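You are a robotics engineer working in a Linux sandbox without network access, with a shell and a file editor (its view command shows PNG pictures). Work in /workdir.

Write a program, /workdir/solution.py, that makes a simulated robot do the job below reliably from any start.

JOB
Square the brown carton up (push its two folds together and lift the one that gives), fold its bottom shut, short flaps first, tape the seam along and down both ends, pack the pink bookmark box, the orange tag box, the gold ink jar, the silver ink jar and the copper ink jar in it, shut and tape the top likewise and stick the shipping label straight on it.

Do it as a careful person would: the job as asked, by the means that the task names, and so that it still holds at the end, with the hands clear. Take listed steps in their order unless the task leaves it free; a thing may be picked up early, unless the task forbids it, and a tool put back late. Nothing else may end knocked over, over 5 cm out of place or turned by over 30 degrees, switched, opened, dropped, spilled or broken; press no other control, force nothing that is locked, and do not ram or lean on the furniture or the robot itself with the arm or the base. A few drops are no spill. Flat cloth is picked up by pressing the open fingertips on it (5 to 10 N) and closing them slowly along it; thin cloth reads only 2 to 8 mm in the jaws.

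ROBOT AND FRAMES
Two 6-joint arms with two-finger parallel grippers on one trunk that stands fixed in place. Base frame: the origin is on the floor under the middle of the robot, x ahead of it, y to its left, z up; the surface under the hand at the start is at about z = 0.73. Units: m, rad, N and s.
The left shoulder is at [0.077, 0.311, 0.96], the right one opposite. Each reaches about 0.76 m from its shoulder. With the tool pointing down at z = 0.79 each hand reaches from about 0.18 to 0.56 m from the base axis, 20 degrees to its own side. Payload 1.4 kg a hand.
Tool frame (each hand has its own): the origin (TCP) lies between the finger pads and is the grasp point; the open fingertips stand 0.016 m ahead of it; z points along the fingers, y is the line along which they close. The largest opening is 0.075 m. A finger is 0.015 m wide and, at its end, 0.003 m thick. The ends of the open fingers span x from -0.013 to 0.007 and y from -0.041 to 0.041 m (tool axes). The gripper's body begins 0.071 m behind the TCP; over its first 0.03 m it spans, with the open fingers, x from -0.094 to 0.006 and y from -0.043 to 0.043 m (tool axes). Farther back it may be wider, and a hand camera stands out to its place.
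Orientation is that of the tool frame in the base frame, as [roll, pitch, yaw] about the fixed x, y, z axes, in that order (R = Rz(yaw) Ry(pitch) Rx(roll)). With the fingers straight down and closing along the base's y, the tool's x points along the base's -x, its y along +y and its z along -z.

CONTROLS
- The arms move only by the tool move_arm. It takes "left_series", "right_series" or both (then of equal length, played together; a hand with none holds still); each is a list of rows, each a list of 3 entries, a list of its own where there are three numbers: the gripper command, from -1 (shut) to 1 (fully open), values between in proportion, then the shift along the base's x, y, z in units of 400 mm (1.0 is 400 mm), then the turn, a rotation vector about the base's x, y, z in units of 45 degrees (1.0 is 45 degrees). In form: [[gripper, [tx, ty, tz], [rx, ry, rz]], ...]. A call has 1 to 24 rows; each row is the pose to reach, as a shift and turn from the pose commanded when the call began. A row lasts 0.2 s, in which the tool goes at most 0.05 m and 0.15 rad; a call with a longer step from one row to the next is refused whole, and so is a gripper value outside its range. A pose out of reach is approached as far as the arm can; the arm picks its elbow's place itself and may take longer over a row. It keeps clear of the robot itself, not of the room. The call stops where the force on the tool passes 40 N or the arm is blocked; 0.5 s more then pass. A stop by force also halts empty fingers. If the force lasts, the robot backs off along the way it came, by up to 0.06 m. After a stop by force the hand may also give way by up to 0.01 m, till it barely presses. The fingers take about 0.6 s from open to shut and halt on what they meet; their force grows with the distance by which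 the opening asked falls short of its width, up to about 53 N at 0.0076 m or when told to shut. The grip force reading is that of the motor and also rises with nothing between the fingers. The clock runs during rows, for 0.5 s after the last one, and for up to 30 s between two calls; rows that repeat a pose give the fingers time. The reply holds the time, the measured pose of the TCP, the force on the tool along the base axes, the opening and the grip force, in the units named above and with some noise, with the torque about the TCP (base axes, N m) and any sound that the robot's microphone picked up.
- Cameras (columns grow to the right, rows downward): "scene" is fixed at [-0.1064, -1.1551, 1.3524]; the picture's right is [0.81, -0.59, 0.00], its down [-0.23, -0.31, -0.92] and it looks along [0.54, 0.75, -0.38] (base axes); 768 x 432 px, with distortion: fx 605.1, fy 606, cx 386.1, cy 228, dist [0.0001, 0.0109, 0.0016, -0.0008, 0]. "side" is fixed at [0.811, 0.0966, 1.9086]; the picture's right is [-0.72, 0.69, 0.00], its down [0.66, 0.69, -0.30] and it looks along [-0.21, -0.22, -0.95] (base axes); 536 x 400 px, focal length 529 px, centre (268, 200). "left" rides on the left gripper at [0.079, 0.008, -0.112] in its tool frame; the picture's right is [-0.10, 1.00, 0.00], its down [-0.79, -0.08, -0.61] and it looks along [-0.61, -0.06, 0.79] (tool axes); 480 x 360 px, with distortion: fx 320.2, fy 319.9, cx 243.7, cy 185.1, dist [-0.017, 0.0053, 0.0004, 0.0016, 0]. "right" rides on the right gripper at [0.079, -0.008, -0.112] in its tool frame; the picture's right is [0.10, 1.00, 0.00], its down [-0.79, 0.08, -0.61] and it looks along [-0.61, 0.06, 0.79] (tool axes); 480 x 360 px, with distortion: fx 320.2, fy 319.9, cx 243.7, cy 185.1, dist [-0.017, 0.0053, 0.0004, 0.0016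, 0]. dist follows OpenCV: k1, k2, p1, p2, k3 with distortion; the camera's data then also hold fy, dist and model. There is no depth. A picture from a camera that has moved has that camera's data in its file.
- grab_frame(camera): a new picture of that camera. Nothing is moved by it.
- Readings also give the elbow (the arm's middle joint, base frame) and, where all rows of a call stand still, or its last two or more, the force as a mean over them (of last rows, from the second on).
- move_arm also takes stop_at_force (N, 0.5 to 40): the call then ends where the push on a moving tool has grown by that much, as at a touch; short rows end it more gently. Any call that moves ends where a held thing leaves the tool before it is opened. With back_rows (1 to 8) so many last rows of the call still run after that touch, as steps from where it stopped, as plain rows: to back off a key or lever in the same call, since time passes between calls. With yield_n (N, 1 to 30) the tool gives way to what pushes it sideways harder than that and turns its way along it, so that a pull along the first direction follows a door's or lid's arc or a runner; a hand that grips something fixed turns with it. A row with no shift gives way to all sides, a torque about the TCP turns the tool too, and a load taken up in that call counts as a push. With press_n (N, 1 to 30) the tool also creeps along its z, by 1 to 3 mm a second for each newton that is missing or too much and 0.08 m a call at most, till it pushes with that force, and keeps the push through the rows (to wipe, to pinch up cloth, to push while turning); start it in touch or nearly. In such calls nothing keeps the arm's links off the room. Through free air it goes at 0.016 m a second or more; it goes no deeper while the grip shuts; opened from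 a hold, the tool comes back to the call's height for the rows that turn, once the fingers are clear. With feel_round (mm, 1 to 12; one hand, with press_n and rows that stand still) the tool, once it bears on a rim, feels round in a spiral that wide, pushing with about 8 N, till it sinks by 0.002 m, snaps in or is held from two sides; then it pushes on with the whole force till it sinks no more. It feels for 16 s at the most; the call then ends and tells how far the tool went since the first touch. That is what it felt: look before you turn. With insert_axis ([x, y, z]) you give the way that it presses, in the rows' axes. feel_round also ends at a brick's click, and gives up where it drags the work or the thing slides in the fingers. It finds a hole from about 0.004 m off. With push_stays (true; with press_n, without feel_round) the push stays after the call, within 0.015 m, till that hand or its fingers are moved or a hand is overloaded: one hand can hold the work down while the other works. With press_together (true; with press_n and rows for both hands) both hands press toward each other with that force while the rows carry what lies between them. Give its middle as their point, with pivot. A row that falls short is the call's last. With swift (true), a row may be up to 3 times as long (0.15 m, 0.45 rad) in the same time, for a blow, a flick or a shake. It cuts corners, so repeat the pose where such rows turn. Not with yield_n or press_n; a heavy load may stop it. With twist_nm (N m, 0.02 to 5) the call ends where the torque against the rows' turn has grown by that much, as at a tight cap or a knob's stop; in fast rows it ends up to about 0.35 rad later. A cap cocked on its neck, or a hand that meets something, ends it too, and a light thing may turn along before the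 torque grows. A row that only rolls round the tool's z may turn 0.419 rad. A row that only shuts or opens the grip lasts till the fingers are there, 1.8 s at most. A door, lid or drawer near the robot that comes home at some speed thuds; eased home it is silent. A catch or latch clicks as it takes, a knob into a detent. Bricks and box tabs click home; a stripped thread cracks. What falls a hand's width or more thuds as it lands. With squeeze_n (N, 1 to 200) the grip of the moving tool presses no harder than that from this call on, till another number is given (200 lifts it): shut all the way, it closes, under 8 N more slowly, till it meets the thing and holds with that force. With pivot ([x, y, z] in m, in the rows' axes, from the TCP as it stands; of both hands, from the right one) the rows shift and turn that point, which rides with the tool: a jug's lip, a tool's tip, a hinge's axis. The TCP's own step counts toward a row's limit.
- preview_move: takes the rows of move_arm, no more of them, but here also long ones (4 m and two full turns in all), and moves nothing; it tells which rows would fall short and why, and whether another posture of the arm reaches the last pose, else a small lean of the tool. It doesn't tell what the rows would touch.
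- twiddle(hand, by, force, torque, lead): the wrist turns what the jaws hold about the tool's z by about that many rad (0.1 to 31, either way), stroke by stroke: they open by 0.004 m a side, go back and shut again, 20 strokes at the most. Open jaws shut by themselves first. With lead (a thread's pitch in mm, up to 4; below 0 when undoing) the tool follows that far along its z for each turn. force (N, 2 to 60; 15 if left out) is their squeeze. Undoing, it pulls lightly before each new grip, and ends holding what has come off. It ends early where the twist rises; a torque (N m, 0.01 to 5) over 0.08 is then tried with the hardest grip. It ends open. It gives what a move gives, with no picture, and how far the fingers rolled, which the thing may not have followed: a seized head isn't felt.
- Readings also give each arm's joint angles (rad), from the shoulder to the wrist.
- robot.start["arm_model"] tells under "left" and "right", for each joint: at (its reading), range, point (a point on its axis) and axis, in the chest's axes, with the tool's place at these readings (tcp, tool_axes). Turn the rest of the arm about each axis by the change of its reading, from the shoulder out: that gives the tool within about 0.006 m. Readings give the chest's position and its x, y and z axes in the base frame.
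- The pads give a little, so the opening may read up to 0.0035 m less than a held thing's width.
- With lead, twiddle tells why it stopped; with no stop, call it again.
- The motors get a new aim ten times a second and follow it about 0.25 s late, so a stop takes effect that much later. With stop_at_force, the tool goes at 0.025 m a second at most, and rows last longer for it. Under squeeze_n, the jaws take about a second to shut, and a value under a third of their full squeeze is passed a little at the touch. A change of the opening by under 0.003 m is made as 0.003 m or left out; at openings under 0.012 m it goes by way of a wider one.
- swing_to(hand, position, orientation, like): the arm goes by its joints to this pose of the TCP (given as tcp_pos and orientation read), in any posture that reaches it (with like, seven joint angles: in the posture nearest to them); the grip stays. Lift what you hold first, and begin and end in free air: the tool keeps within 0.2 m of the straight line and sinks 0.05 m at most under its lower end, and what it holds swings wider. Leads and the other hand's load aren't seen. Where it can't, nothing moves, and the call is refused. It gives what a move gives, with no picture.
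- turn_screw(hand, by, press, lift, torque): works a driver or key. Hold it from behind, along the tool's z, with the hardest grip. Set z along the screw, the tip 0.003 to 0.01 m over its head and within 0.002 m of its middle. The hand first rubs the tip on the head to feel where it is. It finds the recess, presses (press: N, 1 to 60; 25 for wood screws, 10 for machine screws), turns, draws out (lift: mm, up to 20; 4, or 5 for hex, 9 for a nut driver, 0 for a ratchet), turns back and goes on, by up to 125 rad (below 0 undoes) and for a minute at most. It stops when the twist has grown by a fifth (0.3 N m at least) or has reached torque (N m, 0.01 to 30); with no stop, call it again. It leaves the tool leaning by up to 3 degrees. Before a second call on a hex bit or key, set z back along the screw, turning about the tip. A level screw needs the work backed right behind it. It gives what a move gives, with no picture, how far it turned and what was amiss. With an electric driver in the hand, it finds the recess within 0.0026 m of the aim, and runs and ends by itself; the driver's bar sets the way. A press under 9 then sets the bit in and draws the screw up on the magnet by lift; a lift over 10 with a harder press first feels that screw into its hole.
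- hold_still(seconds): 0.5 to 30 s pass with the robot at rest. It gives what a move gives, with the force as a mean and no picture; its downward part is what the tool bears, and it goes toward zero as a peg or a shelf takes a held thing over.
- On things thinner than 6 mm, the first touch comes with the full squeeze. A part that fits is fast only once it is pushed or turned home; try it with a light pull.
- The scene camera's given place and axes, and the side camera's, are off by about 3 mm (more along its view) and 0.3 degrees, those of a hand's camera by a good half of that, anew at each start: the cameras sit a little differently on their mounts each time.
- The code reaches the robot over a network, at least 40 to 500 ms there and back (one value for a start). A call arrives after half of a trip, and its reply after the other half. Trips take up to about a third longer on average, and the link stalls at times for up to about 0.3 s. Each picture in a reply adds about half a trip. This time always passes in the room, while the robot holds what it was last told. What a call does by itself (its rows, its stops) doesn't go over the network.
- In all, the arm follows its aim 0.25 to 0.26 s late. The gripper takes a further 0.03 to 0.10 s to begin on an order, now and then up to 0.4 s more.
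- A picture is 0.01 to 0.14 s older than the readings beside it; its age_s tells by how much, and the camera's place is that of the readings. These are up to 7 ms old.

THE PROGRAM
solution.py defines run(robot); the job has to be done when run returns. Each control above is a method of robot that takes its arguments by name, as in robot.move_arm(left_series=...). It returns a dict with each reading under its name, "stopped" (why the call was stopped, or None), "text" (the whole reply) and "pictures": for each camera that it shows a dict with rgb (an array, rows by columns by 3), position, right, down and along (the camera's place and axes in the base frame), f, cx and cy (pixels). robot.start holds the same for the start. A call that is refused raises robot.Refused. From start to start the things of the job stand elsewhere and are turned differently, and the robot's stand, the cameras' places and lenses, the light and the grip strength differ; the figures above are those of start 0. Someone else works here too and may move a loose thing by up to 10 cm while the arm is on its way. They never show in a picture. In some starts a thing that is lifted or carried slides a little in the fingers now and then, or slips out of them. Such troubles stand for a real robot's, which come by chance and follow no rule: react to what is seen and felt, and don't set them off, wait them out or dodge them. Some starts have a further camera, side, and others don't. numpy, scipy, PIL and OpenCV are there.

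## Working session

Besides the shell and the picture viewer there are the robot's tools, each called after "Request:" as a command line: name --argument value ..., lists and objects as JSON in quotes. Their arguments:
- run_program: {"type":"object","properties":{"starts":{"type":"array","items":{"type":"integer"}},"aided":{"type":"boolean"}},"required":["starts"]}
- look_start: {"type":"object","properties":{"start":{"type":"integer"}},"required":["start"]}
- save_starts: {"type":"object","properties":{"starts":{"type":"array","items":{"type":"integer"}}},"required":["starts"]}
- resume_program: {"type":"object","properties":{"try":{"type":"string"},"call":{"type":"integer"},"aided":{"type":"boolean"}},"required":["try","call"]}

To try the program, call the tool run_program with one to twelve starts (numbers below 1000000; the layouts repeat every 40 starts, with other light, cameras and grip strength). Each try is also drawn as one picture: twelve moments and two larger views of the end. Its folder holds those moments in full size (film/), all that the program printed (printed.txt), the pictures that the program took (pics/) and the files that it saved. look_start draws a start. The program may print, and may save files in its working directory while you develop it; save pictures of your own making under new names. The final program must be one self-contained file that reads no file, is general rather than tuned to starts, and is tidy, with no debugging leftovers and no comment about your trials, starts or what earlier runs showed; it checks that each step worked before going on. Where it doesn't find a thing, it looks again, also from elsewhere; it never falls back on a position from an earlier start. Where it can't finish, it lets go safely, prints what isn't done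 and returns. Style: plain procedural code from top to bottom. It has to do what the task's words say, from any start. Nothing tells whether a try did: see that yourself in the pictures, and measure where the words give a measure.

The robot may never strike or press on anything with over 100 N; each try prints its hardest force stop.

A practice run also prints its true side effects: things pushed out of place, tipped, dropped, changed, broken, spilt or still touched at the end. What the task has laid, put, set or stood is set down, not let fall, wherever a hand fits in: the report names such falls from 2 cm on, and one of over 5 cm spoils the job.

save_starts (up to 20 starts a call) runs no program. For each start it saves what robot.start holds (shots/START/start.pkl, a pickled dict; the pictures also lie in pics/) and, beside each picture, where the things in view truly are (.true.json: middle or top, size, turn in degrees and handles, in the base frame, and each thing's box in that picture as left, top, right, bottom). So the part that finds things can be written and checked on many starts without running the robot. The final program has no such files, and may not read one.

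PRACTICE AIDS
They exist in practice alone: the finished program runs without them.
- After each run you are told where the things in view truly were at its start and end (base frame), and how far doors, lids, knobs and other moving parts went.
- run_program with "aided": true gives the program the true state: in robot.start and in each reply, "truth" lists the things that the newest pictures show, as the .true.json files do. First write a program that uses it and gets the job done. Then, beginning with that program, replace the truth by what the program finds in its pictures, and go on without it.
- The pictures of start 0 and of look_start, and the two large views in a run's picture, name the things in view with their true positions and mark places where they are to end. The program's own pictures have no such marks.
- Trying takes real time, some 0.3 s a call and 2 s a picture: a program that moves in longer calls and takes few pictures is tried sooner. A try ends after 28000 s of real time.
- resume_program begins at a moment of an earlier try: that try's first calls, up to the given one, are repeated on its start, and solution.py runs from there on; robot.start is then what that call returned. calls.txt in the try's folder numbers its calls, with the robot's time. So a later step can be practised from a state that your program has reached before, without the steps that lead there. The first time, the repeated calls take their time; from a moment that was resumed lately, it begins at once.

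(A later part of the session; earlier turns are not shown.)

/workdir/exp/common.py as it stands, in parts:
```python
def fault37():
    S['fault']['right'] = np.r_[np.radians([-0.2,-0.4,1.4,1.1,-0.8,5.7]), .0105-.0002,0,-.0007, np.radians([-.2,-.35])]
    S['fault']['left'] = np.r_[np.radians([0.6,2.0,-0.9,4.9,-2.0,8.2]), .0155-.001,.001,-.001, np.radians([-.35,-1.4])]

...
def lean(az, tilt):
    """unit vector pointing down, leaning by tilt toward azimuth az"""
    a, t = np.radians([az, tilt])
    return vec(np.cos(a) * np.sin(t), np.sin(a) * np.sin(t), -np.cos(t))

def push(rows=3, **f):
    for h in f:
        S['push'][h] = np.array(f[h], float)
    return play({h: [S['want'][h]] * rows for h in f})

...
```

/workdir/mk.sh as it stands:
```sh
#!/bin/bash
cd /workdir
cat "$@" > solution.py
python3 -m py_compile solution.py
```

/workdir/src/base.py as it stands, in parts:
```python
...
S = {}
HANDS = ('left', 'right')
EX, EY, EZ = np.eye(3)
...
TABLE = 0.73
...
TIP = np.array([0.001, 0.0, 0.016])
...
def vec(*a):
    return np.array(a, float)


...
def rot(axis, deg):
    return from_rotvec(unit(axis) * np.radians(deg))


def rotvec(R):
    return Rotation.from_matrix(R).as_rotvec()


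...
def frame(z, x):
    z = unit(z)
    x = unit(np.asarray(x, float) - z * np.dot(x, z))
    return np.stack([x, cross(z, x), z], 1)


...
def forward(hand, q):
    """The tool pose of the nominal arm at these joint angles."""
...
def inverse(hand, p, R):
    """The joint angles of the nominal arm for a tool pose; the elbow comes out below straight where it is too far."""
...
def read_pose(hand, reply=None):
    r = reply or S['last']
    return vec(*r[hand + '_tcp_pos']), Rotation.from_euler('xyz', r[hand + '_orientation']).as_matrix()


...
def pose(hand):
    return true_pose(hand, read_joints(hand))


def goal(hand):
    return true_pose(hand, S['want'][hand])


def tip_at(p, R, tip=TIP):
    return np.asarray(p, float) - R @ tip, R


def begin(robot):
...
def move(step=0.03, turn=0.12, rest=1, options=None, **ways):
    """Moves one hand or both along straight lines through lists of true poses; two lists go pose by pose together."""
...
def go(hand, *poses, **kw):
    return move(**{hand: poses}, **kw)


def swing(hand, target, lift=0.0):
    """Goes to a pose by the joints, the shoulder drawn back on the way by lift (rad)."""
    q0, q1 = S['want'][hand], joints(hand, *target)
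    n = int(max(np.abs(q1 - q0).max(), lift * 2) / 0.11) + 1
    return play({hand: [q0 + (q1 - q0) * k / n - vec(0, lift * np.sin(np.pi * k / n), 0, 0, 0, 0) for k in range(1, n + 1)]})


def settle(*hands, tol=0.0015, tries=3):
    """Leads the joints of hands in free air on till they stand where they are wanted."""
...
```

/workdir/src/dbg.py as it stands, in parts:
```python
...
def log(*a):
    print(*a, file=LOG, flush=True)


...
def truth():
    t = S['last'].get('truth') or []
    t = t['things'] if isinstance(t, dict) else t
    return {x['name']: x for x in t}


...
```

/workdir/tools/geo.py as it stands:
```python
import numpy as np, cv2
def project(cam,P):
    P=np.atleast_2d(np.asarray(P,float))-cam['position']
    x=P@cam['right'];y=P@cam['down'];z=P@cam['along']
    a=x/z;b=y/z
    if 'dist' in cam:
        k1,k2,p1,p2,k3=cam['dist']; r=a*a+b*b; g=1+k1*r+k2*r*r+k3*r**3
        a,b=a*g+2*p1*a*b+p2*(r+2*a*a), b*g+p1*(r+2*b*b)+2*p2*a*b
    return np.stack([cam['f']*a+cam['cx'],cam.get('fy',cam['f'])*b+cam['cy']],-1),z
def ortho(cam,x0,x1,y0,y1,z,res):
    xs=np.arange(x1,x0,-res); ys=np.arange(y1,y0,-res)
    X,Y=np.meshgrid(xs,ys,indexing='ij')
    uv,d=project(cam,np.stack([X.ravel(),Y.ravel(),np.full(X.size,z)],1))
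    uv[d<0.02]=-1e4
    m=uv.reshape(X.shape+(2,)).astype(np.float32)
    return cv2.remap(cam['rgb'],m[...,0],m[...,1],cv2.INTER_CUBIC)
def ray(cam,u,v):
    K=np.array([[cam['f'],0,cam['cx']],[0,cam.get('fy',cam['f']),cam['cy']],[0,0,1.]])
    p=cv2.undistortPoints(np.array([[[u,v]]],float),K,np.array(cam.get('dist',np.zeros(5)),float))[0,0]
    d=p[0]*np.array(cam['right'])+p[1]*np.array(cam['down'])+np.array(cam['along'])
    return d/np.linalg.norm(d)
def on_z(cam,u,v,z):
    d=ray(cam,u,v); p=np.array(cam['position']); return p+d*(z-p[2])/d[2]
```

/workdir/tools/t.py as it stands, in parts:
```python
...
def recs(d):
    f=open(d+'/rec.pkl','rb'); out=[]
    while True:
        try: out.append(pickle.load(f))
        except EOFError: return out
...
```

```bash
cd /workdir && cat >> exp/common.py <<'E'
def flat_true():
    t = truth()['brown carton']
    a = np.radians(t['yaw'])
    return vec(t['centre'][0], t['centre'][1], TABLE), -vec(np.cos(a), np.sin(a), 0), vec(-np.sin(a), np.cos(a), 0)

def wall():
    return truth()['brown carton right wall']['now']

def low_tip(p, R):
    """pose with the lowest tip corner at p"""
    c = [vec(x, y, .016) for x in (-.004, .007) for y in (-.0015, .0015)]
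    drop = min((R @ (k - TIP))[2] for k in c)
    return tip_at(np.asarray(p) - EZ * drop, R)

E
cat > exp/s4.py <<'E'
def trial(lam, a, fwd=25):
    c, u, w = flat_true()
    A, C = c + .11 * u - .02 * w, c - .26 * u - .02 * w
    RL = rot(w, -lam) @ rot(u, -fwd) @ frame(-EZ, -w)
    RR = rot(w, a) @ frame(-EZ, u)
    face = vec(.007, 0, .016)
    move(left=[low_tip(A + .012 * u + .03 * EZ, RL)], right=[tip_at(C - .03 * u + .03 * EZ, RR, face)])
    move(left=[low_tip(A + .012 * u + .008 * EZ, RL)], right=[tip_at(C - .012 * u + .01 * EZ, RR, face)])
    settle('left', 'right', tries=2)
    move(left=[low_tip(A + .012 * u - .001 * EZ, RL), low_tip(A + .002 * u - .001 * EZ, RL)], right=[tip_at(C - .012 * u + .002 * EZ, RR, face), tip_at(C + .002 * EZ, RR, face)], step=.003)
    push(left=-6 * u - EZ, right=6 * u, rows=2)
    go('right', tip_at(C + .018 * EZ, RR, face), step=.005)
    got = None
    for F in range(8, 30, 2):
        if not push(left=-F * u - EZ, right=F * u, rows=1): got = 'blocked %d' % F; break
        if wall() > 2.5: got = F; break
    ang = [np.degrees(np.arcsin(pose(h)[1][:, 2] @ u * s)).round(1) for h, s in (('left', -1), ('right', 1))]
    log('RESULT lam', lam, 'a', a, 'F', got, wall(), ang)
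    push(left=-3 * u - EZ, right=3 * u, rows=3)
    go('right', tip_at(C + .006 * EZ, RR, face), step=.005)
    push(left=0 * u, right=0 * u, rows=1)
    move(left=[low_tip(A + .012 * u, RL), low_tip(A + .012 * u + .03 * EZ, RL)], right=[tip_at(C - .02 * u + .01 * EZ, RR, face), tip_at(C - .02 * u + .08 * EZ, RR, face)])
    if wall() > 2.05:
        go('right', tip_at(C + .1 * u + .08 * EZ, RR), tip_at(C + .1 * u + .045 * EZ, RR))
        go('right', tip_at(C + .1 * u + .002 * EZ, RR), step=.004)
        go('right', tip_at(C + .1 * u + .05 * EZ, RR))

def run(robot):
    begin(robot); fault37()
    S['grip'] = {'left': -1, 'right': -1}
    swing('left', tip_at([.44, -.02, .85], frame(lean(-45, 25), [-1, 0, 0])))
    swing('right', tip_at([.44, -.45, .82], frame(lean(90, 0), [0, 1, 0])))
    for lam, a in [(3, 0), (8, 0), (13, 0), (20, 0), (30, 0), (-3, 0), (3, -4), (8, -4), (13, -4), (20, -4), (8, -10), (20, -10), (8, 4), (3, 0)]:
        trial(lam, a)
E
sed -i 's/rot(w, -lam) @ rot(u, -fwd)/rot(w, -lam) @ rot(u, -fwd)/' exp/s4.py
python3 - <<'E'
exec(open('/workdir/tools/t.py').read())
u,w=EY,EX
print((rot(w,-10)@rot(u,-25)@frame(-EZ,-w))[:,2],(rot(w,10)@frame(-EZ,u))[:,2])
E
./mk.sh src/base.py src/dbg.py exp/common.py exp/s4.py
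```

```text
[ 0.423 -0.157 -0.893] [ 0.     0.174 -0.985]
```

Request:
run_program --starts '[37]' --aided true

```text
start 37: the program ran to its end; ended at 268 s after 229 calls; force stops 0; side effects: none; picture: runs/018_start37/film.png
truly, at the start (base frame, m): brown carton middle [0.46, -0.155, 0.732], turned -90.0 degrees; pink bookmark box middle [0.385, 0.105, 0.746], turned -90.0 degrees; brown carton inside top [0.415, -0.155, 0.808], turned -90.0 degrees; orange tag box middle [0.47, 0.105, 0.75], turned -90.0 degrees; gold ink jar middle [0.548, 0.169, 0.754], turned -90.0 degrees; silver ink jar middle [0.548, 0.105, 0.754], turned -90.0 degrees; copper ink jar middle [0.548, 0.041, 0.754], turned -90.0 degrees; shipping label middle [0.677, 0.04, 0.805], turned -90.0 degrees; brown carton left bottom flap middle [0.375, -0.12, 0.738], turned to 0.0 degrees (shut 90.0, open 0.0); brown carton front bottom flap middle [0.371, -0.155, 0.732], turned to 0.0 degrees (shut 90.0, open 0.0); brown carton left wall middle [0.46, -0.12, 0.738], turned to 2.0 degrees (shut 90.0, open 0.0); brown carton back bottom flap middle [0.371, -0.305, 0.741], turned to 0.0 degrees (shut 90.0, open 0.0); brown carton right bottom flap middle [0.375, -0.34, 0.734], turned to -0.0 degrees (shut 90.0, open 0.0); brown carton back wall middle [0.46, -0.305, 0.741], turned to 178.0 degrees (shut 90.0, open 0.0); brown carton left top flap middle [0.545, -0.12, 0.738], turned to 0.0 degrees (shut 90.0, open 0.0); brown carton right wall middle [0.46, -0.34, 0.734], turned to 2.0 degrees (shut 90.0, open 0.0)
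truly, at the end (base frame, m): brown carton middle [0.452, -0.147, 0.732], turned -94.0 degrees; pink bookmark box middle [0.385, 0.105, 0.746], turned -90.0 degrees; brown carton inside top [0.408, -0.144, 0.808], turned -94.0 degrees; orange tag box middle [0.47, 0.105, 0.75], turned -90.0 degrees; gold ink jar middle [0.548, 0.169, 0.754], turned -90.0 degrees; silver ink jar middle [0.548, 0.105, 0.754], turned -90.0 degrees; copper ink jar middle [0.548, 0.041, 0.754], turned -90.0 degrees; shipping label middle [0.677, 0.04, 0.805], turned -90.0 degrees; brown carton left wall middle [0.455, -0.112, 0.738], turned to 2.0 degrees (shut 90.0, open 0.0); brown carton left bottom flap middle [0.37, -0.106, 0.738], turned to 0.0 degrees (shut 90.0, open 0.0); brown carton right wall middle [0.438, -0.332, 0.734], turned to 2.0 degrees (shut 90.0, open 0.0); brown carton front bottom flap middle [0.364, -0.14, 0.732], turned to 0.3 degrees (shut 90.0, open 0.0); order tray middle [0.465, 0.105, 0.735], turned -90.0 degrees; brown carton left top flap middle [0.54, -0.118, 0.738], turned to 0.0 degrees (shut 90.0, open 0.0); brown carton right bottom flap middle [0.354, -0.325, 0.734], turned to 0.2 degrees (shut 90.0, open 0.0); brown carton back wall middle [0.441, -0.297, 0.741], turned to 178.0 degrees (shut 90.0, open 0.0)
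truly, parts that move: brown carton left bottom flap turns from 90 (shut) to 0 (open) degrees: 0 at the start, 0 to 0 on the way, 0 at the end; brown carton front bottom flap turns from 90 (shut) to 0 (open) degrees: 0 at the start, 0 to 0.3 on the way, 0.3 at the end; brown carton left wall turns from 90 (shut) to 0 (open) degrees: 2 at the start, 2 to 2 on the way, 2 at the end; brown carton back bottom flap turns from 90 (shut) to 0 (open) degrees: 0 at the start, 0 to 0.1 on the way, 0.1 at the end; brown carton right bottom flap turns from 90 (shut) to 0 (open) degrees: -0 at the start, -0 to 0.2 on the way, 0.2 at the end; brown carton back wall turns from 90 (shut) to 0 (open) degrees: 178 at the start, 178 to 178 on the way, 178 at the end; brown carton left top flap turns from 90 (shut) to 0 (open) degrees: 0 at the start, 0 to 0 on the way, 0 at the end; brown carton right wall turns from 90 (shut) to 0 (open) degrees: 2 at the start, 2 to 2 on the way, 2 at the end
```

```bash
cd /workdir && grep -E 'RESULT' $(ls -d runs/* | tail -1)/log.txt | sed 's/np.float64//g'
```

```text
RESULT lam 3 a 0 F blocked 12 2.0 [(3.5), (-0.3)]
RESULT lam 8 a 0 F blocked 16 2.0 [(7.3), (0.3)]
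RESULT lam 13 a 0 F blocked 16 2.0 [(11.8), (0.7)]
RESULT lam 20 a 0 F blocked 16 2.0 [(18.3), (0.3)]
RESULT lam 30 a 0 F None 2.0 [(57.6), (30.9)]
RESULT lam -3 a 0 F blocked 16 2.0 [(-2.5), (0.4)]
RESULT lam 3 a -4 F blocked 14 2.0 [(2.3), (-3.6)]
RESULT lam 8 a -4 F blocked 16 2.0 [(7.5), (-3.3)]
RESULT lam 13 a -4 F blocked 18 2.0 [(11.2), (-3.6)]
RESULT lam 20 a -4 F blocked 20 2.0 [(17.9), (-3.4)]
RESULT lam 8 a -10 F blocked 14 2.0 [(7.3), (-9.8)]
RESULT lam 20 a -10 F blocked 18 2.0 [(18.2), (-9.8)]
RESULT lam 8 a 4 F blocked 16 2.0 [(7.3), (4.0)]
RESULT lam 3 a 0 F blocked 12 2.0 [(2.2), (0.3)]
```

```bash
cd /workdir && cat > /tmp/a.py <<'E'
exec(open('/workdir/tools/t.py').read())
for d in ['018_start37','016_start37','011_start37','012_start37','017_start37']:
  rs=[r for r in recs('runs/'+d) if r[0]=='move']
  for a,b in zip(rs,rs[1:]):
    if b[2]['stopped']:
        h='left' if 'left' in b[2]['stopped'] else 'right'
        q=inverse(h,*read_pose(h,a[2])); aim=a[3]['aim'][h]
        print(d[:3],b[1],h[0],'q',np.degrees(q).round(0),'lead',np.degrees(aim-q).round(1),'aimtcp',forward(h,aim)[0].round(3),'F',np.round(a[2][h+'_wrist_force']),b[2]['stopped'][15:70])
E
python3 /tmp/a.py; grep -B14 'RESULT lam 30' runs/018_start37/log.txt | cut -c1-110 | tail -14
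```

```text
018 12 l q [-46.  52.  83.  19.  16. -52.] lead [-2.8  0.9 -2.6 -8.4 -7.  -2.9] aimtcp [ 0.429 -0.138  0.786] F [-1. 11.  3.] 1 (left hand): the arm was blocked (hand on something o
018 28 l q [-46.  49.  89.  12.  14. -53.] lead [ -3.3   0.6  -3.3 -11.5  -9.6  -3.5] aimtcp [ 0.426 -0.158  0.803] F [-4. 17.  3.] 1 (left hand): the arm was blocked (hand on something o
018 44 l q [-44.  48.  93.   7.   9. -53.] lead [ -3.8   0.3  -3.  -11.2  -9.4  -4. ] aimtcp [ 0.424 -0.155  0.807] F [-4. 20.  4.] 1 (left hand): the arm was blocked (hand on something o
018 60 l q [-42.  46. 100.  -3.   4. -54.] lead [-3.2  0.3 -2.8 -9.5 -9.5 -3.2] aimtcp [ 0.42  -0.141  0.81 ] F [-2. 15.  4.] 1 (left hand): the arm was blocked; the commanded pose 
018 98 l q [-44.  51.  85.  21.  18. -44.] lead [ -3.8   0.5  -2.6 -11.2 -11.   -4. ] aimtcp [ 0.434 -0.128  0.788] F [-3. 18.  4.] 1 (left hand): the arm was blocked (hand on something o
018 113 l q [-43.  48.  91.  14.  15. -45.] lead [-2.9  0.5 -2.2 -8.3 -9.7 -2.9] aimtcp [ 0.435 -0.107  0.783] F [-2. 14.  3.] 1 (left hand): the arm was blocked (hand on something o
018 129 l q [-41.  47.  95.   8.   9. -45.] lead [ -3.8   0.3  -2.4  -9.4 -10.5  -3.7] aimtcp [ 0.433 -0.116  0.796] F [-2. 17.  3.] 1 (left hand): the arm was blocked (hand on something o
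018 146 l q [-40.  45.  99.   3.   6. -46.] lead [ -4.    0.7  -3.4 -10.2 -12.7  -3.7] aimtcp [ 0.428 -0.123  0.805] F [-3. 19.  4.] 1 (left hand): the arm was blocked (hand on something o
018 164 l q [-37.  44. 104.  -5.  -1. -46.] lead [ -4.9   0.2  -3.   -9.3 -13.6  -4. ] aimtcp [ 0.418 -0.121  0.814] F [-2. 20.  3.] 1 (left hand): the arm was blocked; the commanded pose 
018 178 l q [-41.  46.  95.   8.  10. -44.] lead [-3.2  0.7 -2.1 -7.9 -9.4 -3.3] aimtcp [ 0.431 -0.106  0.787] F [-2. 14.  2.] 1 (left hand): the arm was blocked (hand on something o
018 195 l q [-39.  44. 103.  -5.   1. -48.] lead [ -3.9   0.2  -2.9  -8.8 -11.6  -3.4] aimtcp [ 0.417 -0.127  0.811] F [-1. 17.  3.] 1 (left hand): the arm was blocked (hand on something o
018 211 l q [-44.  48.  92.  10.  11. -47.] lead [ -3.5   0.4  -2.7 -10.  -10.4  -3.7] aimtcp [ 0.422 -0.139  0.798] F [-3. 15.  3.] 1 (left hand): the arm was blocked (hand on something o
018 225 l q [-45.  50.  86.  17.  15. -47.] lead [-2.6  0.8 -2.  -7.4 -7.5 -2.7] aimtcp [ 0.427 -0.12   0.778] F [-1. 12.  2.] 1 (left hand): the arm was blocked (hand on something o
016 23 r q [-23.  44.  94.  41.   2.  62.] lead [ 7.7  0.5  3.1 17.4 28.1  0.2] aimtcp [ 0.394 -0.271  0.814] F [  1. -28.   0.] 1 (right hand): the arm was blocked; the commanded pose
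011 22 l q [-39.  51.  87.  11.  -2. -50.] lead [ -4.6   0.4  -2.8 -12.9 -12.1  -3.8] aimtcp [ 0.432 -0.158  0.812] F [-3. 19.  5.] 2 (left hand): the arm was blocked (hand on something o
012 15 l q [-39.  51.  87.  12.  -1. -50.] lead [ -3.4   0.3  -2.3 -10.5  -9.5  -2.9] aimtcp [ 0.441 -0.138  0.801] F [-1. 13.  4.] 2 (left hand): the arm was blocked (hand on something o
017 47 l q [-40.  77.  32.  62.  -1. -48.] lead [ -4.   -0.9   0.6 -11.6  -8.6  -3.9] aimtcp [ 0.437 -0.15   0.772] F [-3. 16.  1.] 1 (left hand): the arm was blocked (hand on something o
  #76 t92 r [ 0.417 -0.34   0.762] e [-20.  83.  13.] dq [ 4.4  1.4  0.5 10.1 14.7  0.9] F [ 3. -2. -1.] w0 
  #77 t93 l [ 0.426 -0.14   0.796] e [-12. -86.  61.] dq [ -5.   -0.9  -3.5 -10.2  -9.2  -3.8] F [-1.  2.  0.]
  #77 t93 r [ 0.416 -0.33   0.766] e [-22.  93.  16.] dq [ 5.   1.4  0.7 11.  16.4  1. ] F [ 2. -1. -1.] w0 
  #78 t94 l [ 0.422 -0.15   0.804] e [-16. -95.  69.] dq [ -5.5  -0.9  -3.8 -11.8 -10.8  -4.2] F [-1.  1.  1.]
  #78 t94 r [ 0.412 -0.32   0.771] e [-25. 102.  21.] dq [ 5.4  1.4  0.9 12.6 18.5  1.1] F [ 2. -1. -2.] w0 
  #79 t95 l [ 0.418 -0.158  0.812] e [ -20. -103.   76.] dq [ -6.1  -1.   -4.1 -13.2 -11.9  -4.6] F [-1.  1.  
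  #79 t95 r [ 0.41  -0.311  0.775] e [-27. 111.  25.] dq [ 6.   1.4  0.9 13.9 20.1  1.1] F [ 3. -1. -1.] w0 
  #80 t95 l [ 0.414 -0.167  0.82 ] e [ -24. -112.   83.] dq [ -6.6  -0.9  -4.2 -15.1 -13.2  -5.2] F [-1.  1. -
  #80 t95 r [ 0.405 -0.3    0.778] e [-31. 121.  27.] dq [ 6.6  1.4  1.8 14.4 22.2  1.2] F [ 2. -2. -1.] w0 
  #81 t96 l [ 0.413 -0.177  0.831] e [ -25. -121.   94.] dq [ -6.9  -0.9  -5.2 -16.3 -14.8  -5.5] F [-0.  1. -
  #81 t96 r [ 0.402 -0.291  0.783] e [-34. 129.  32.] dq [ 7.1  1.3  1.9 15.8 23.8  1.3] F [ 2. -2. -1.] w0 
  #82 t97 l [ 0.406 -0.185  0.838] e [ -31. -129.  101.] dq [ -7.6  -1.   -5.2 -18.  -16.   -6. ] F [-0.  1. -
  #82 t97 r [ 0.399 -0.282  0.788] e [-38. 138.  37.] dq [ 7.5  1.3  2.2 17.1 26.   1.3] F [ 2. -1. -0.] w0 
RESULT lam 30 a 0 F None 2.0 [np.float64(57.6), np.float64(30.9)]
```

```bash
cd /workdir && cat > /tmp/a.py <<'E'
exec(open('/workdir/tools/t.py').read())
for d in ['016_start37','018_start37']:
  rs=[r for r in recs('runs/'+d) if r[0]=='move']
  for a,b in zip(rs,rs[1:]):
    if d[2]=='8' and not (a[1]<30 or 155<a[1]<166): continue
    s=''
    for h in HANDS:
        A,B=read_pose(h,a[2]),read_pose(h,b[2]); C=forward(h,b[3]['aim'][h])
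        lag=np.linalg.norm(C[0]-B[0])
        s+=' | %s lag %.0f rot %.2f moved %.1f mm %.2f deg'%(h[0],lag*1000,np.linalg.norm(rotvec(C[1]@B[1].T)),1000*np.linalg.norm(A[0]-B[0]),np.degrees(np.linalg.norm(rotvec(A[1]@B[1].T))))
    if lag>.03 or b[2]['stopped']: print(b[1],'dt %.1f'%(b[2]['t']-a[2]['t']),s,'STOP' if b[2]['stopped'] else '')
E
python3 /tmp/a.py
```

```text
13 dt 0.8  | l lag 55 rot 0.18 moved 0.6 mm 0.16 deg | r lag 68 rot 0.25 moved 1.3 mm 0.13 deg 
14 dt 0.7  | l lag 65 rot 0.22 moved 0.7 mm 0.11 deg | r lag 79 rot 0.29 moved 0.5 mm 0.13 deg 
15 dt 0.8  | l lag 76 rot 0.25 moved 0.7 mm 0.20 deg | r lag 89 rot 0.33 moved 0.9 mm 0.06 deg 
16 dt 0.7  | l lag 86 rot 0.29 moved 0.5 mm 0.11 deg | r lag 99 rot 0.37 moved 1.0 mm 0.26 deg 
17 dt 0.8  | l lag 96 rot 0.32 moved 1.0 mm 0.08 deg | r lag 109 rot 0.41 moved 0.9 mm 0.11 deg 
18 dt 0.7  | l lag 106 rot 0.36 moved 0.8 mm 0.14 deg | r lag 119 rot 0.45 moved 0.9 mm 0.16 deg 
19 dt 0.8  | l lag 117 rot 0.39 moved 0.5 mm 0.14 deg | r lag 128 rot 0.49 moved 0.9 mm 0.29 deg 
20 dt 0.8  | l lag 127 rot 0.43 moved 0.6 mm 0.00 deg | r lag 138 rot 0.53 moved 0.7 mm 0.13 deg 
21 dt 0.7  | l lag 137 rot 0.47 moved 0.9 mm 0.13 deg | r lag 147 rot 0.57 moved 0.8 mm 0.11 deg 
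22 dt 0.8  | l lag 147 rot 0.50 moved 0.7 mm 0.13 deg | r lag 156 rot 0.60 moved 0.9 mm 0.16 deg 
23 dt 1.1  | l lag 165 rot 0.56 moved 8.0 mm 1.07 deg | r lag 173 rot 0.67 moved 8.9 mm 1.44 deg STOP
8 dt 1.0  | l lag 39 rot 0.12 moved 7.2 mm 1.08 deg | r lag 35 rot 0.11 moved 3.5 mm 0.42 deg 
9 dt 1.5  | l lag 40 rot 0.13 moved 0.7 mm 0.29 deg | r lag 35 rot 0.10 moved 11.1 mm 1.47 deg 
10 dt 0.9  | l lag 56 rot 0.19 moved 0.9 mm 0.16 deg | r lag 45 rot 0.15 moved 1.1 mm 0.00 deg 
11 dt 0.7  | l lag 72 rot 0.24 moved 0.9 mm 0.26 deg | r lag 55 rot 0.19 moved 0.9 mm 0.13 deg 
12 dt 1.3  | l lag 92 rot 0.31 moved 3.8 mm 0.71 deg | r lag 69 rot 0.24 moved 3.5 mm 0.54 deg STOP
23 dt 1.5  | l lag 33 rot 0.11 moved 0.1 mm 0.12 deg | r lag 31 rot 0.09 moved 10.8 mm 0.65 deg 
24 dt 1.0  | l lag 48 rot 0.16 moved 1.2 mm 0.23 deg | r lag 41 rot 0.13 moved 0.8 mm 0.19 deg 
25 dt 0.7  | l lag 64 rot 0.22 moved 1.1 mm 0.11 deg | r lag 50 rot 0.18 moved 1.2 mm 0.11 deg 
26 dt 0.8  | l lag 80 rot 0.27 moved 0.9 mm 0.13 deg | r lag 61 rot 0.22 moved 0.8 mm 0.13 deg 
27 dt 0.7  | l lag 95 rot 0.33 moved 0.9 mm 0.11 deg | r lag 71 rot 0.26 moved 0.8 mm 0.23 deg 
28 dt 1.3  | l lag 116 rot 0.39 moved 4.3 mm 0.78 deg | r lag 86 rot 0.31 moved 4.0 mm 0.66 deg STOP
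158 dt 0.8  | l lag 41 rot 0.13 moved 0.8 mm 0.11 deg | r lag 35 rot 0.12 moved 1.3 mm 0.11 deg 
159 dt 0.7  | l lag 53 rot 0.18 moved 1.0 mm 0.21 deg | r lag 43 rot 0.16 moved 1.9 mm 0.11 deg 
160 dt 0.8  | l lag 66 rot 0.22 moved 1.0 mm 0.11 deg | r lag 52 rot 0.20 moved 0.5 mm 0.19 deg 
161 dt 0.7  | l lag 79 rot 0.27 moved 0.9 mm 0.13 deg | r lag 61 rot 0.24 moved 0.7 mm 0.06 deg 
162 dt 0.8  | l lag 92 rot 0.31 moved 0.9 mm 0.06 deg | r lag 71 rot 0.27 moved 0.8 mm 0.21 deg 
163 dt 0.8  | l lag 104 rot 0.36 moved 1.1 mm 0.11 deg | r lag 80 rot 0.31 moved 0.7 mm 0.06 deg 
164 dt 1.2  | l lag 124 rot 0.42 moved 6.0 mm 0.76 deg | r lag 95 rot 0.36 moved 5.3 mm 0.74 deg STOP
```

```bash
cd /workdir && python3 - <<'E'
s=open('exp/s4.py').read()
s=s.replace("def trial(lam, a, fwd=25):","def trial(lam, a, mode, fwd=15):")
a=s.index("    for F in range(8"); b=s.index("    ang = ")
s=s[:a]+'''    step, rows = mode
    for F in np.arange(6 + step, 29, step):
        if not push(left=-F * u - 2 * EZ, right=F * u, rows=rows): got = 'blocked %d' % F; break
        if wall() > 2.5: got = F; break
    else: got = 'none'
'''+s[b:]
s=s.replace("'F', got,","mode, 'F', got,")
a=s.index("    for lam, a in")
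s=s[:a]+'''    for lam, a, m in [(3, 0, (1, 1)), (8, 0, (1, 1)), (13, 0, (.5, 1)), (8, -4, (4, 8)), (3, -4, (4, 16)), (8, -4, (4, 1)), (13, -4, (6, 1)), (8, -4, (1, 3))]:
        trial(lam, a, m)
'''
open('exp/s4.py','w').write(s)
E
./mk.sh src/base.py src/dbg.py exp/common.py exp/s4.py
```

```text
(no output)
```

Request:
run_program --starts '[37]' --aided true

```text
start 37: the program ran to its end; ended at 182 s after 147 calls; force stops 0; side effects: none; picture: runs/019_start37/film.png
truly, at the start (base frame, m): brown carton middle [0.46, -0.155, 0.732], turned -90.0 degrees; pink bookmark box middle [0.385, 0.105, 0.746], turned -90.0 degrees; brown carton inside top [0.415, -0.155, 0.808], turned -90.0 degrees; orange tag box middle [0.47, 0.105, 0.75], turned -90.0 degrees; gold ink jar middle [0.548, 0.169, 0.754], turned -90.0 degrees; silver ink jar middle [0.548, 0.105, 0.754], turned -90.0 degrees; copper ink jar middle [0.548, 0.041, 0.754], turned -90.0 degrees; shipping label middle [0.677, 0.04, 0.805], turned -90.0 degrees; brown carton left bottom flap middle [0.375, -0.12, 0.738], turned to 0.0 degrees (shut 90.0, open 0.0); brown carton front bottom flap middle [0.371, -0.155, 0.732], turned to 0.0 degrees (shut 90.0, open 0.0); brown carton left wall middle [0.46, -0.12, 0.738], turned to 2.0 degrees (shut 90.0, open 0.0); brown carton back bottom flap middle [0.371, -0.305, 0.741], turned to 0.0 degrees (shut 90.0, open 0.0); brown carton right bottom flap middle [0.375, -0.34, 0.734], turned to -0.0 degrees (shut 90.0, open 0.0); brown carton back wall middle [0.46, -0.305, 0.741], turned to 178.0 degrees (shut 90.0, open 0.0); brown carton left top flap middle [0.545, -0.12, 0.738], turned to 0.0 degrees (shut 90.0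, open 0.0); brown carton right wall middle [0.46, -0.34, 0.734], turned to 2.0 degrees (shut 90.0, open 0.0)
truly, at the end (base frame, m): brown carton middle [0.459, -0.172, 0.732], turned -90.0 degrees; pink bookmark box middle [0.385, 0.105, 0.746], turned -90.0 degrees; brown carton inside top [0.415, -0.172, 0.808], turned -90.0 degrees; orange tag box middle [0.47, 0.105, 0.75], turned -90.0 degrees; gold ink jar middle [0.548, 0.169, 0.754], turned -90.0 degrees; silver ink jar middle [0.548, 0.105, 0.754], turned -90.0 degrees; copper ink jar middle [0.548, 0.041, 0.754], turned -90.0 degrees; shipping label middle [0.677, 0.04, 0.805], turned -90.0 degrees; brown carton left wall middle [0.459, -0.137, 0.738], turned to 2.0 degrees (shut 90.0, open 0.0); brown carton left bottom flap middle [0.374, -0.137, 0.738], turned to 0.0 degrees (shut 90.0, open 0.0); brown carton right wall middle [0.461, -0.357, 0.734], turned to 2.0 degrees (shut 90.0, open 0.0); brown carton front bottom flap middle [0.371, -0.172, 0.732], turned to 0.0 degrees (shut 90.0, open 0.0); brown carton left top flap middle [0.544, -0.136, 0.738], turned to 0.0 degrees (shut 90.0, open 0.0); brown carton right bottom flap middle [0.376, -0.357, 0.734], turned to -0.0 degrees (shut 90.0, open 0.0); brown carton back wall middle [0.461, -0.322, 0.741], turned to 178.0 degrees (shut 90.0, open 0.0); red tape gun middle [0.53, -0.55, 0.759], turned 10.0 degrees
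truly, parts that move: brown carton left bottom flap turns from 90 (shut) to 0 (open) degrees: 0 at the start, 0 to 0 on the way, 0 at the end; brown carton front bottom flap turns from 90 (shut) to 0 (open) degrees: 0 at the start, 0 to 0.1 on the way, 0 at the end; brown carton left wall turns from 90 (shut) to 0 (open) degrees: 2 at the start, 2 to 2 on the way, 2 at the end; brown carton back bottom flap turns from 90 (shut) to 0 (open) degrees: 0 at the start, 0 to 0 on the way, 0 at the end; brown carton right bottom flap turns from 90 (shut) to 0 (open) degrees: -0 at the start, -0 to -0 on the way, -0 at the end; brown carton back wall turns from 90 (shut) to 0 (open) degrees: 178 at the start, 178 to 178 on the way, 178 at the end; brown carton left top flap turns from 90 (shut) to 0 (open) degrees: 0 at the start, 0 to 0 on the way, 0 at the end; brown carton right wall turns from 90 (shut) to 0 (open) degrees: 2 at the start, 2 to 2 on the way, 2 at the end
```

```bash
cd /workdir && grep -E 'RESULT' $(ls -d runs/* | tail -1)/log.txt | sed 's/np.float64//g'; grep stopped $(ls -d runs/* | tail -1)/log.txt | grep ' l \[' | cut -c 90-
```

```text
RESULT lam 3 a 0 (1, 1) F blocked 14 2.0 [(3.4), (-0.6)]
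RESULT lam 8 a 0 (1, 1) F blocked 16 2.0 [(7.0), (1.1)]
RESULT lam 13 a 0 (0.5, 1) F blocked 15 2.0 [(12.4), (0.4)]
RESULT lam 8 a -4 (4, 8) F blocked 18 2.0 [(7.6), (-3.7)]
RESULT lam 3 a -4 (4, 16) F blocked 14 2.0 [(3.0), (-4.8)]
RESULT lam 8 a -4 (4, 1) F blocked 18 2.0 [(7.9), (-3.8)]
RESULT lam 13 a -4 (6, 1) F blocked 18 2.0 [(12.5), (-3.2)]
RESULT lam 8 a -4 (1, 3) F blocked 17 2.0 [(8.2), (-3.7)]
-0.  1.  0.] w0 stopped in row 1 (left hand): the arm was blocked (hand on something o
-1.  1.  2.] w0 stopped in row 1 (left hand): the arm was blocked (hand on something o
-0.  2. -0.] w0 stopped in row 1 (left hand): the arm was blocked (hand on something o
-1.  1.  1.] w0 stopped in row 8 (left hand): the arm was blocked (hand on something o
[0. 0. 0.] w0 stopped in row 16 (left hand): the arm was blocked (hand on something 
 [-1.  0.  0.] w0 stopped in row 1 (left hand): the arm was blocked (hand on something o
 [0. 2. 1.] w0 stopped in row 2 (left hand): the arm was blocked (hand on something o
 [-0.  1.  0.] w0 stopped in row 3 (left hand): the arm was blocked (hand on something o
```

```bash
cd /workdir && python3 - <<'E'
s=open('exp/s4.py').read()
s=s.replace("left=-F * u - 2 * EZ, right=F * u","left=-min(12, 3 + F / 2) * u - min(13, F - 4) * EZ, right=F * u")
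s=s.replace("[(3, 0, (1, 1)), (8, 0, (1, 1)), (13, 0, (.5, 1)), (8, -4, (4, 8)), (3, -4, (4, 16)), (8, -4, (4, 1)), (13, -4, (6, 1)), (8, -4, (1, 3))]","[(l, a, (2, 1)) for l, a in [(3, 0), (8, 0), (13, 0), (20, 0), (-3, 0), (3, -4), (8, -4), (13, -4), (20, -4), (8, -10), (20, -10), (8, 4), (3, 0)]]")
s=s.replace("if wall() > 2.5: got = F; break","if wall() > 2.5: got = F; break\n        if abs(pose('right')[0] - goal('right')[0]).max() > .03: got = 'slip %d' % F; break")
open('exp/s4.py','w').write(s)
E
./mk.sh src/base.py src/dbg.py exp/common.py exp/s4.py
```

```text
(no output)
```

Request:
run_program --starts '[37]' --aided true

```text
start 37: the program ran to its end; ended at 301 s after 281 calls; force stops 0; side effects: none; picture: runs/020_start37/film.png
truly, at the start (base frame, m): brown carton middle [0.46, -0.155, 0.732], turned -90.0 degrees; pink bookmark box middle [0.385, 0.105, 0.746], turned -90.0 degrees; brown carton inside top [0.415, -0.155, 0.808], turned -90.0 degrees; orange tag box middle [0.47, 0.105, 0.75], turned -90.0 degrees; gold ink jar middle [0.548, 0.169, 0.754], turned -90.0 degrees; silver ink jar middle [0.548, 0.105, 0.754], turned -90.0 degrees; copper ink jar middle [0.548, 0.041, 0.754], turned -90.0 degrees; shipping label middle [0.677, 0.04, 0.805], turned -90.0 degrees; brown carton left bottom flap middle [0.375, -0.12, 0.738], turned to 0.0 degrees (shut 90.0, open 0.0); brown carton front bottom flap middle [0.371, -0.155, 0.732], turned to 0.0 degrees (shut 90.0, open 0.0); brown carton left wall middle [0.46, -0.12, 0.738], turned to 2.0 degrees (shut 90.0, open 0.0); brown carton back bottom flap middle [0.371, -0.305, 0.741], turned to 0.0 degrees (shut 90.0, open 0.0); brown carton right bottom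 flap middle [0.375, -0.34, 0.734], turned to -0.0 degrees (shut 90.0, open 0.0); brown carton back wall middle [0.46, -0.305, 0.741], turned to 178.0 degrees (shut 90.0, open 0.0); brown carton left top flap middle [0.545, -0.12, 0.738], turned to 0.0 degrees (shut 90.0, open 0.0); brown carton right wall middle [0.46, -0.34, 0.734], turned to 2.0 degrees (shut 90.0, open 0.0)
truly, at the end (base frame, m): brown carton middle [0.455, -0.165, 0.732], turned -78.0 degrees; pink bookmark box middle [0.385, 0.105, 0.746], turned -90.0 degrees; brown carton inside top [0.412, -0.174, 0.808], turned -78.0 degrees; orange tag box middle [0.47, 0.105, 0.75], turned -90.0 degrees; gold ink jar middle [0.548, 0.169, 0.754], turned -90.0 degrees; silver ink jar middle [0.548, 0.105, 0.754], turned -90.0 degrees; copper ink jar middle [0.548, 0.041, 0.754], turned -90.0 degrees; shipping label middle [0.677, 0.04, 0.805], turned -90.0 degrees; brown carton left wall middle [0.448, -0.131, 0.738], turned to 2.0 degrees (shut 90.0, open 0.0); brown carton left bottom flap middle [0.365, -0.149, 0.738], turned to -0.1 degrees (shut 90.0, open 0.0); red tape gun middle [0.535, -0.55, 0.759], turned 8.0 degrees; brown carton left top flap middle [0.531, -0.113, 0.738], turned to 0.0 degrees (shut 90.0, open 0.0); brown carton right wall middle [0.495, -0.346, 0.734], turned to 2.0 degrees (shut 90.0, open 0.0); brown carton front bottom flap middle [0.368, -0.184, 0.732], turned to 0.3 degrees (shut 90.0, open 0.0); brown carton right bottom flap middle [0.412, -0.364, 0.734], turned to 0.0 degrees (shut 90.0, open 0.0); brown carton back wall middle [0.487, -0.311, 0.741], turned to 178.0 degrees (shut 90.0, open 0.0)
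truly, parts that move: brown carton left bottom flap turns from 90 (shut) to 0 (open) degrees: 0 at the start, -0.1 to 0 on the way, -0.1 at the end; brown carton front bottom flap turns from 90 (shut) to 0 (open) degrees: 0 at the start, 0 to 0.3 on the way, 0.3 at the end; brown carton left wall turns from 90 (shut) to 0 (open) degrees: 2 at the start, 2 to 5.4 on the way, 2 at the end; brown carton back bottom flap turns from 90 (shut) to 0 (open) degrees: 0 at the start, 0 to 0.2 on the way, 0.2 at the end; brown carton right bottom flap turns from 90 (shut) to 0 (open) degrees: -0 at the start, -0 to -0 on the way, 0 at the end; brown carton back wall turns from 90 (shut) to 0 (open) degrees: 178 at the start, 174.6 to 178 on the way, 178 at the end; brown carton left top flap turns from 90 (shut) to 0 (open) degrees: 0 at the start, 0 to 0 on the way, 0 at the end; brown carton right wall turns from 90 (shut) to 0 (open) degrees: 2 at the start, 2 to 5.4 on the way, 2 at the end
```

```bash
cd /workdir && grep -E 'RESULT' $(ls -d runs/* | tail -1)/log.txt | sed 's/np.float64//g'; grep stopped $(ls -d runs/* | tail -1)/log.txt | grep ' l \[' | cut -c 90-
```

```text
RESULT lam 3 a 0 (2, 1) F none 2.0 [(1.7), (2.8)]
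RESULT lam 8 a 0 (2, 1) F none 2.0 [(6.9), (3.1)]
RESULT lam 13 a 0 (2, 1) F none 2.0 [(12.5), (2.2)]
RESULT lam 20 a 0 (2, 1) F none 2.0 [(18.9), (2.4)]
RESULT lam -3 a 0 (2, 1) F none 2.0 [(-2.4), (2.1)]
RESULT lam 3 a -4 (2, 1) F none 2.0 [(3.2), (-2.1)]
RESULT lam 8 a -4 (2, 1) F none 2.0 [(6.7), (-0.7)]
RESULT lam 13 a -4 (2, 1) F blocked 26 2.0 [(12.8), (-3.3)]
RESULT lam 20 a -4 (2, 1) F none 2.0 [(19.0), (-2.0)]
RESULT lam 8 a -10 (2, 1) F blocked 28 2.1 [(6.4), (-8.6)]
RESULT lam 20 a -10 (2, 1) F blocked 22 5.4 [(18.9), (-9.9)]
RESULT lam 8 a 4 (2, 1) F blocked 26 2.0 [(6.7), (5.1)]
RESULT lam 3 a 0 (2, 1) F blocked 24 2.0 [(0.9), (2.2)]
 [0. 2. 4.] w0 stopped in row 1 (right hand): the arm was blocked (hand on something 
0.  0.  3.] w0 stopped in row 1 (right hand): the arm was blocked (hand on something 
 [-0.  4.  7.] w0 stopped in row 1 (right hand): the arm was blocked (hand on something 
 [0. 1. 3.] w0 stopped in row 1 (right hand): the arm was blocked (hand on something 
 [1. 2. 2.] w0 stopped in row 1 (right hand): the arm was blocked (hand on something 
```

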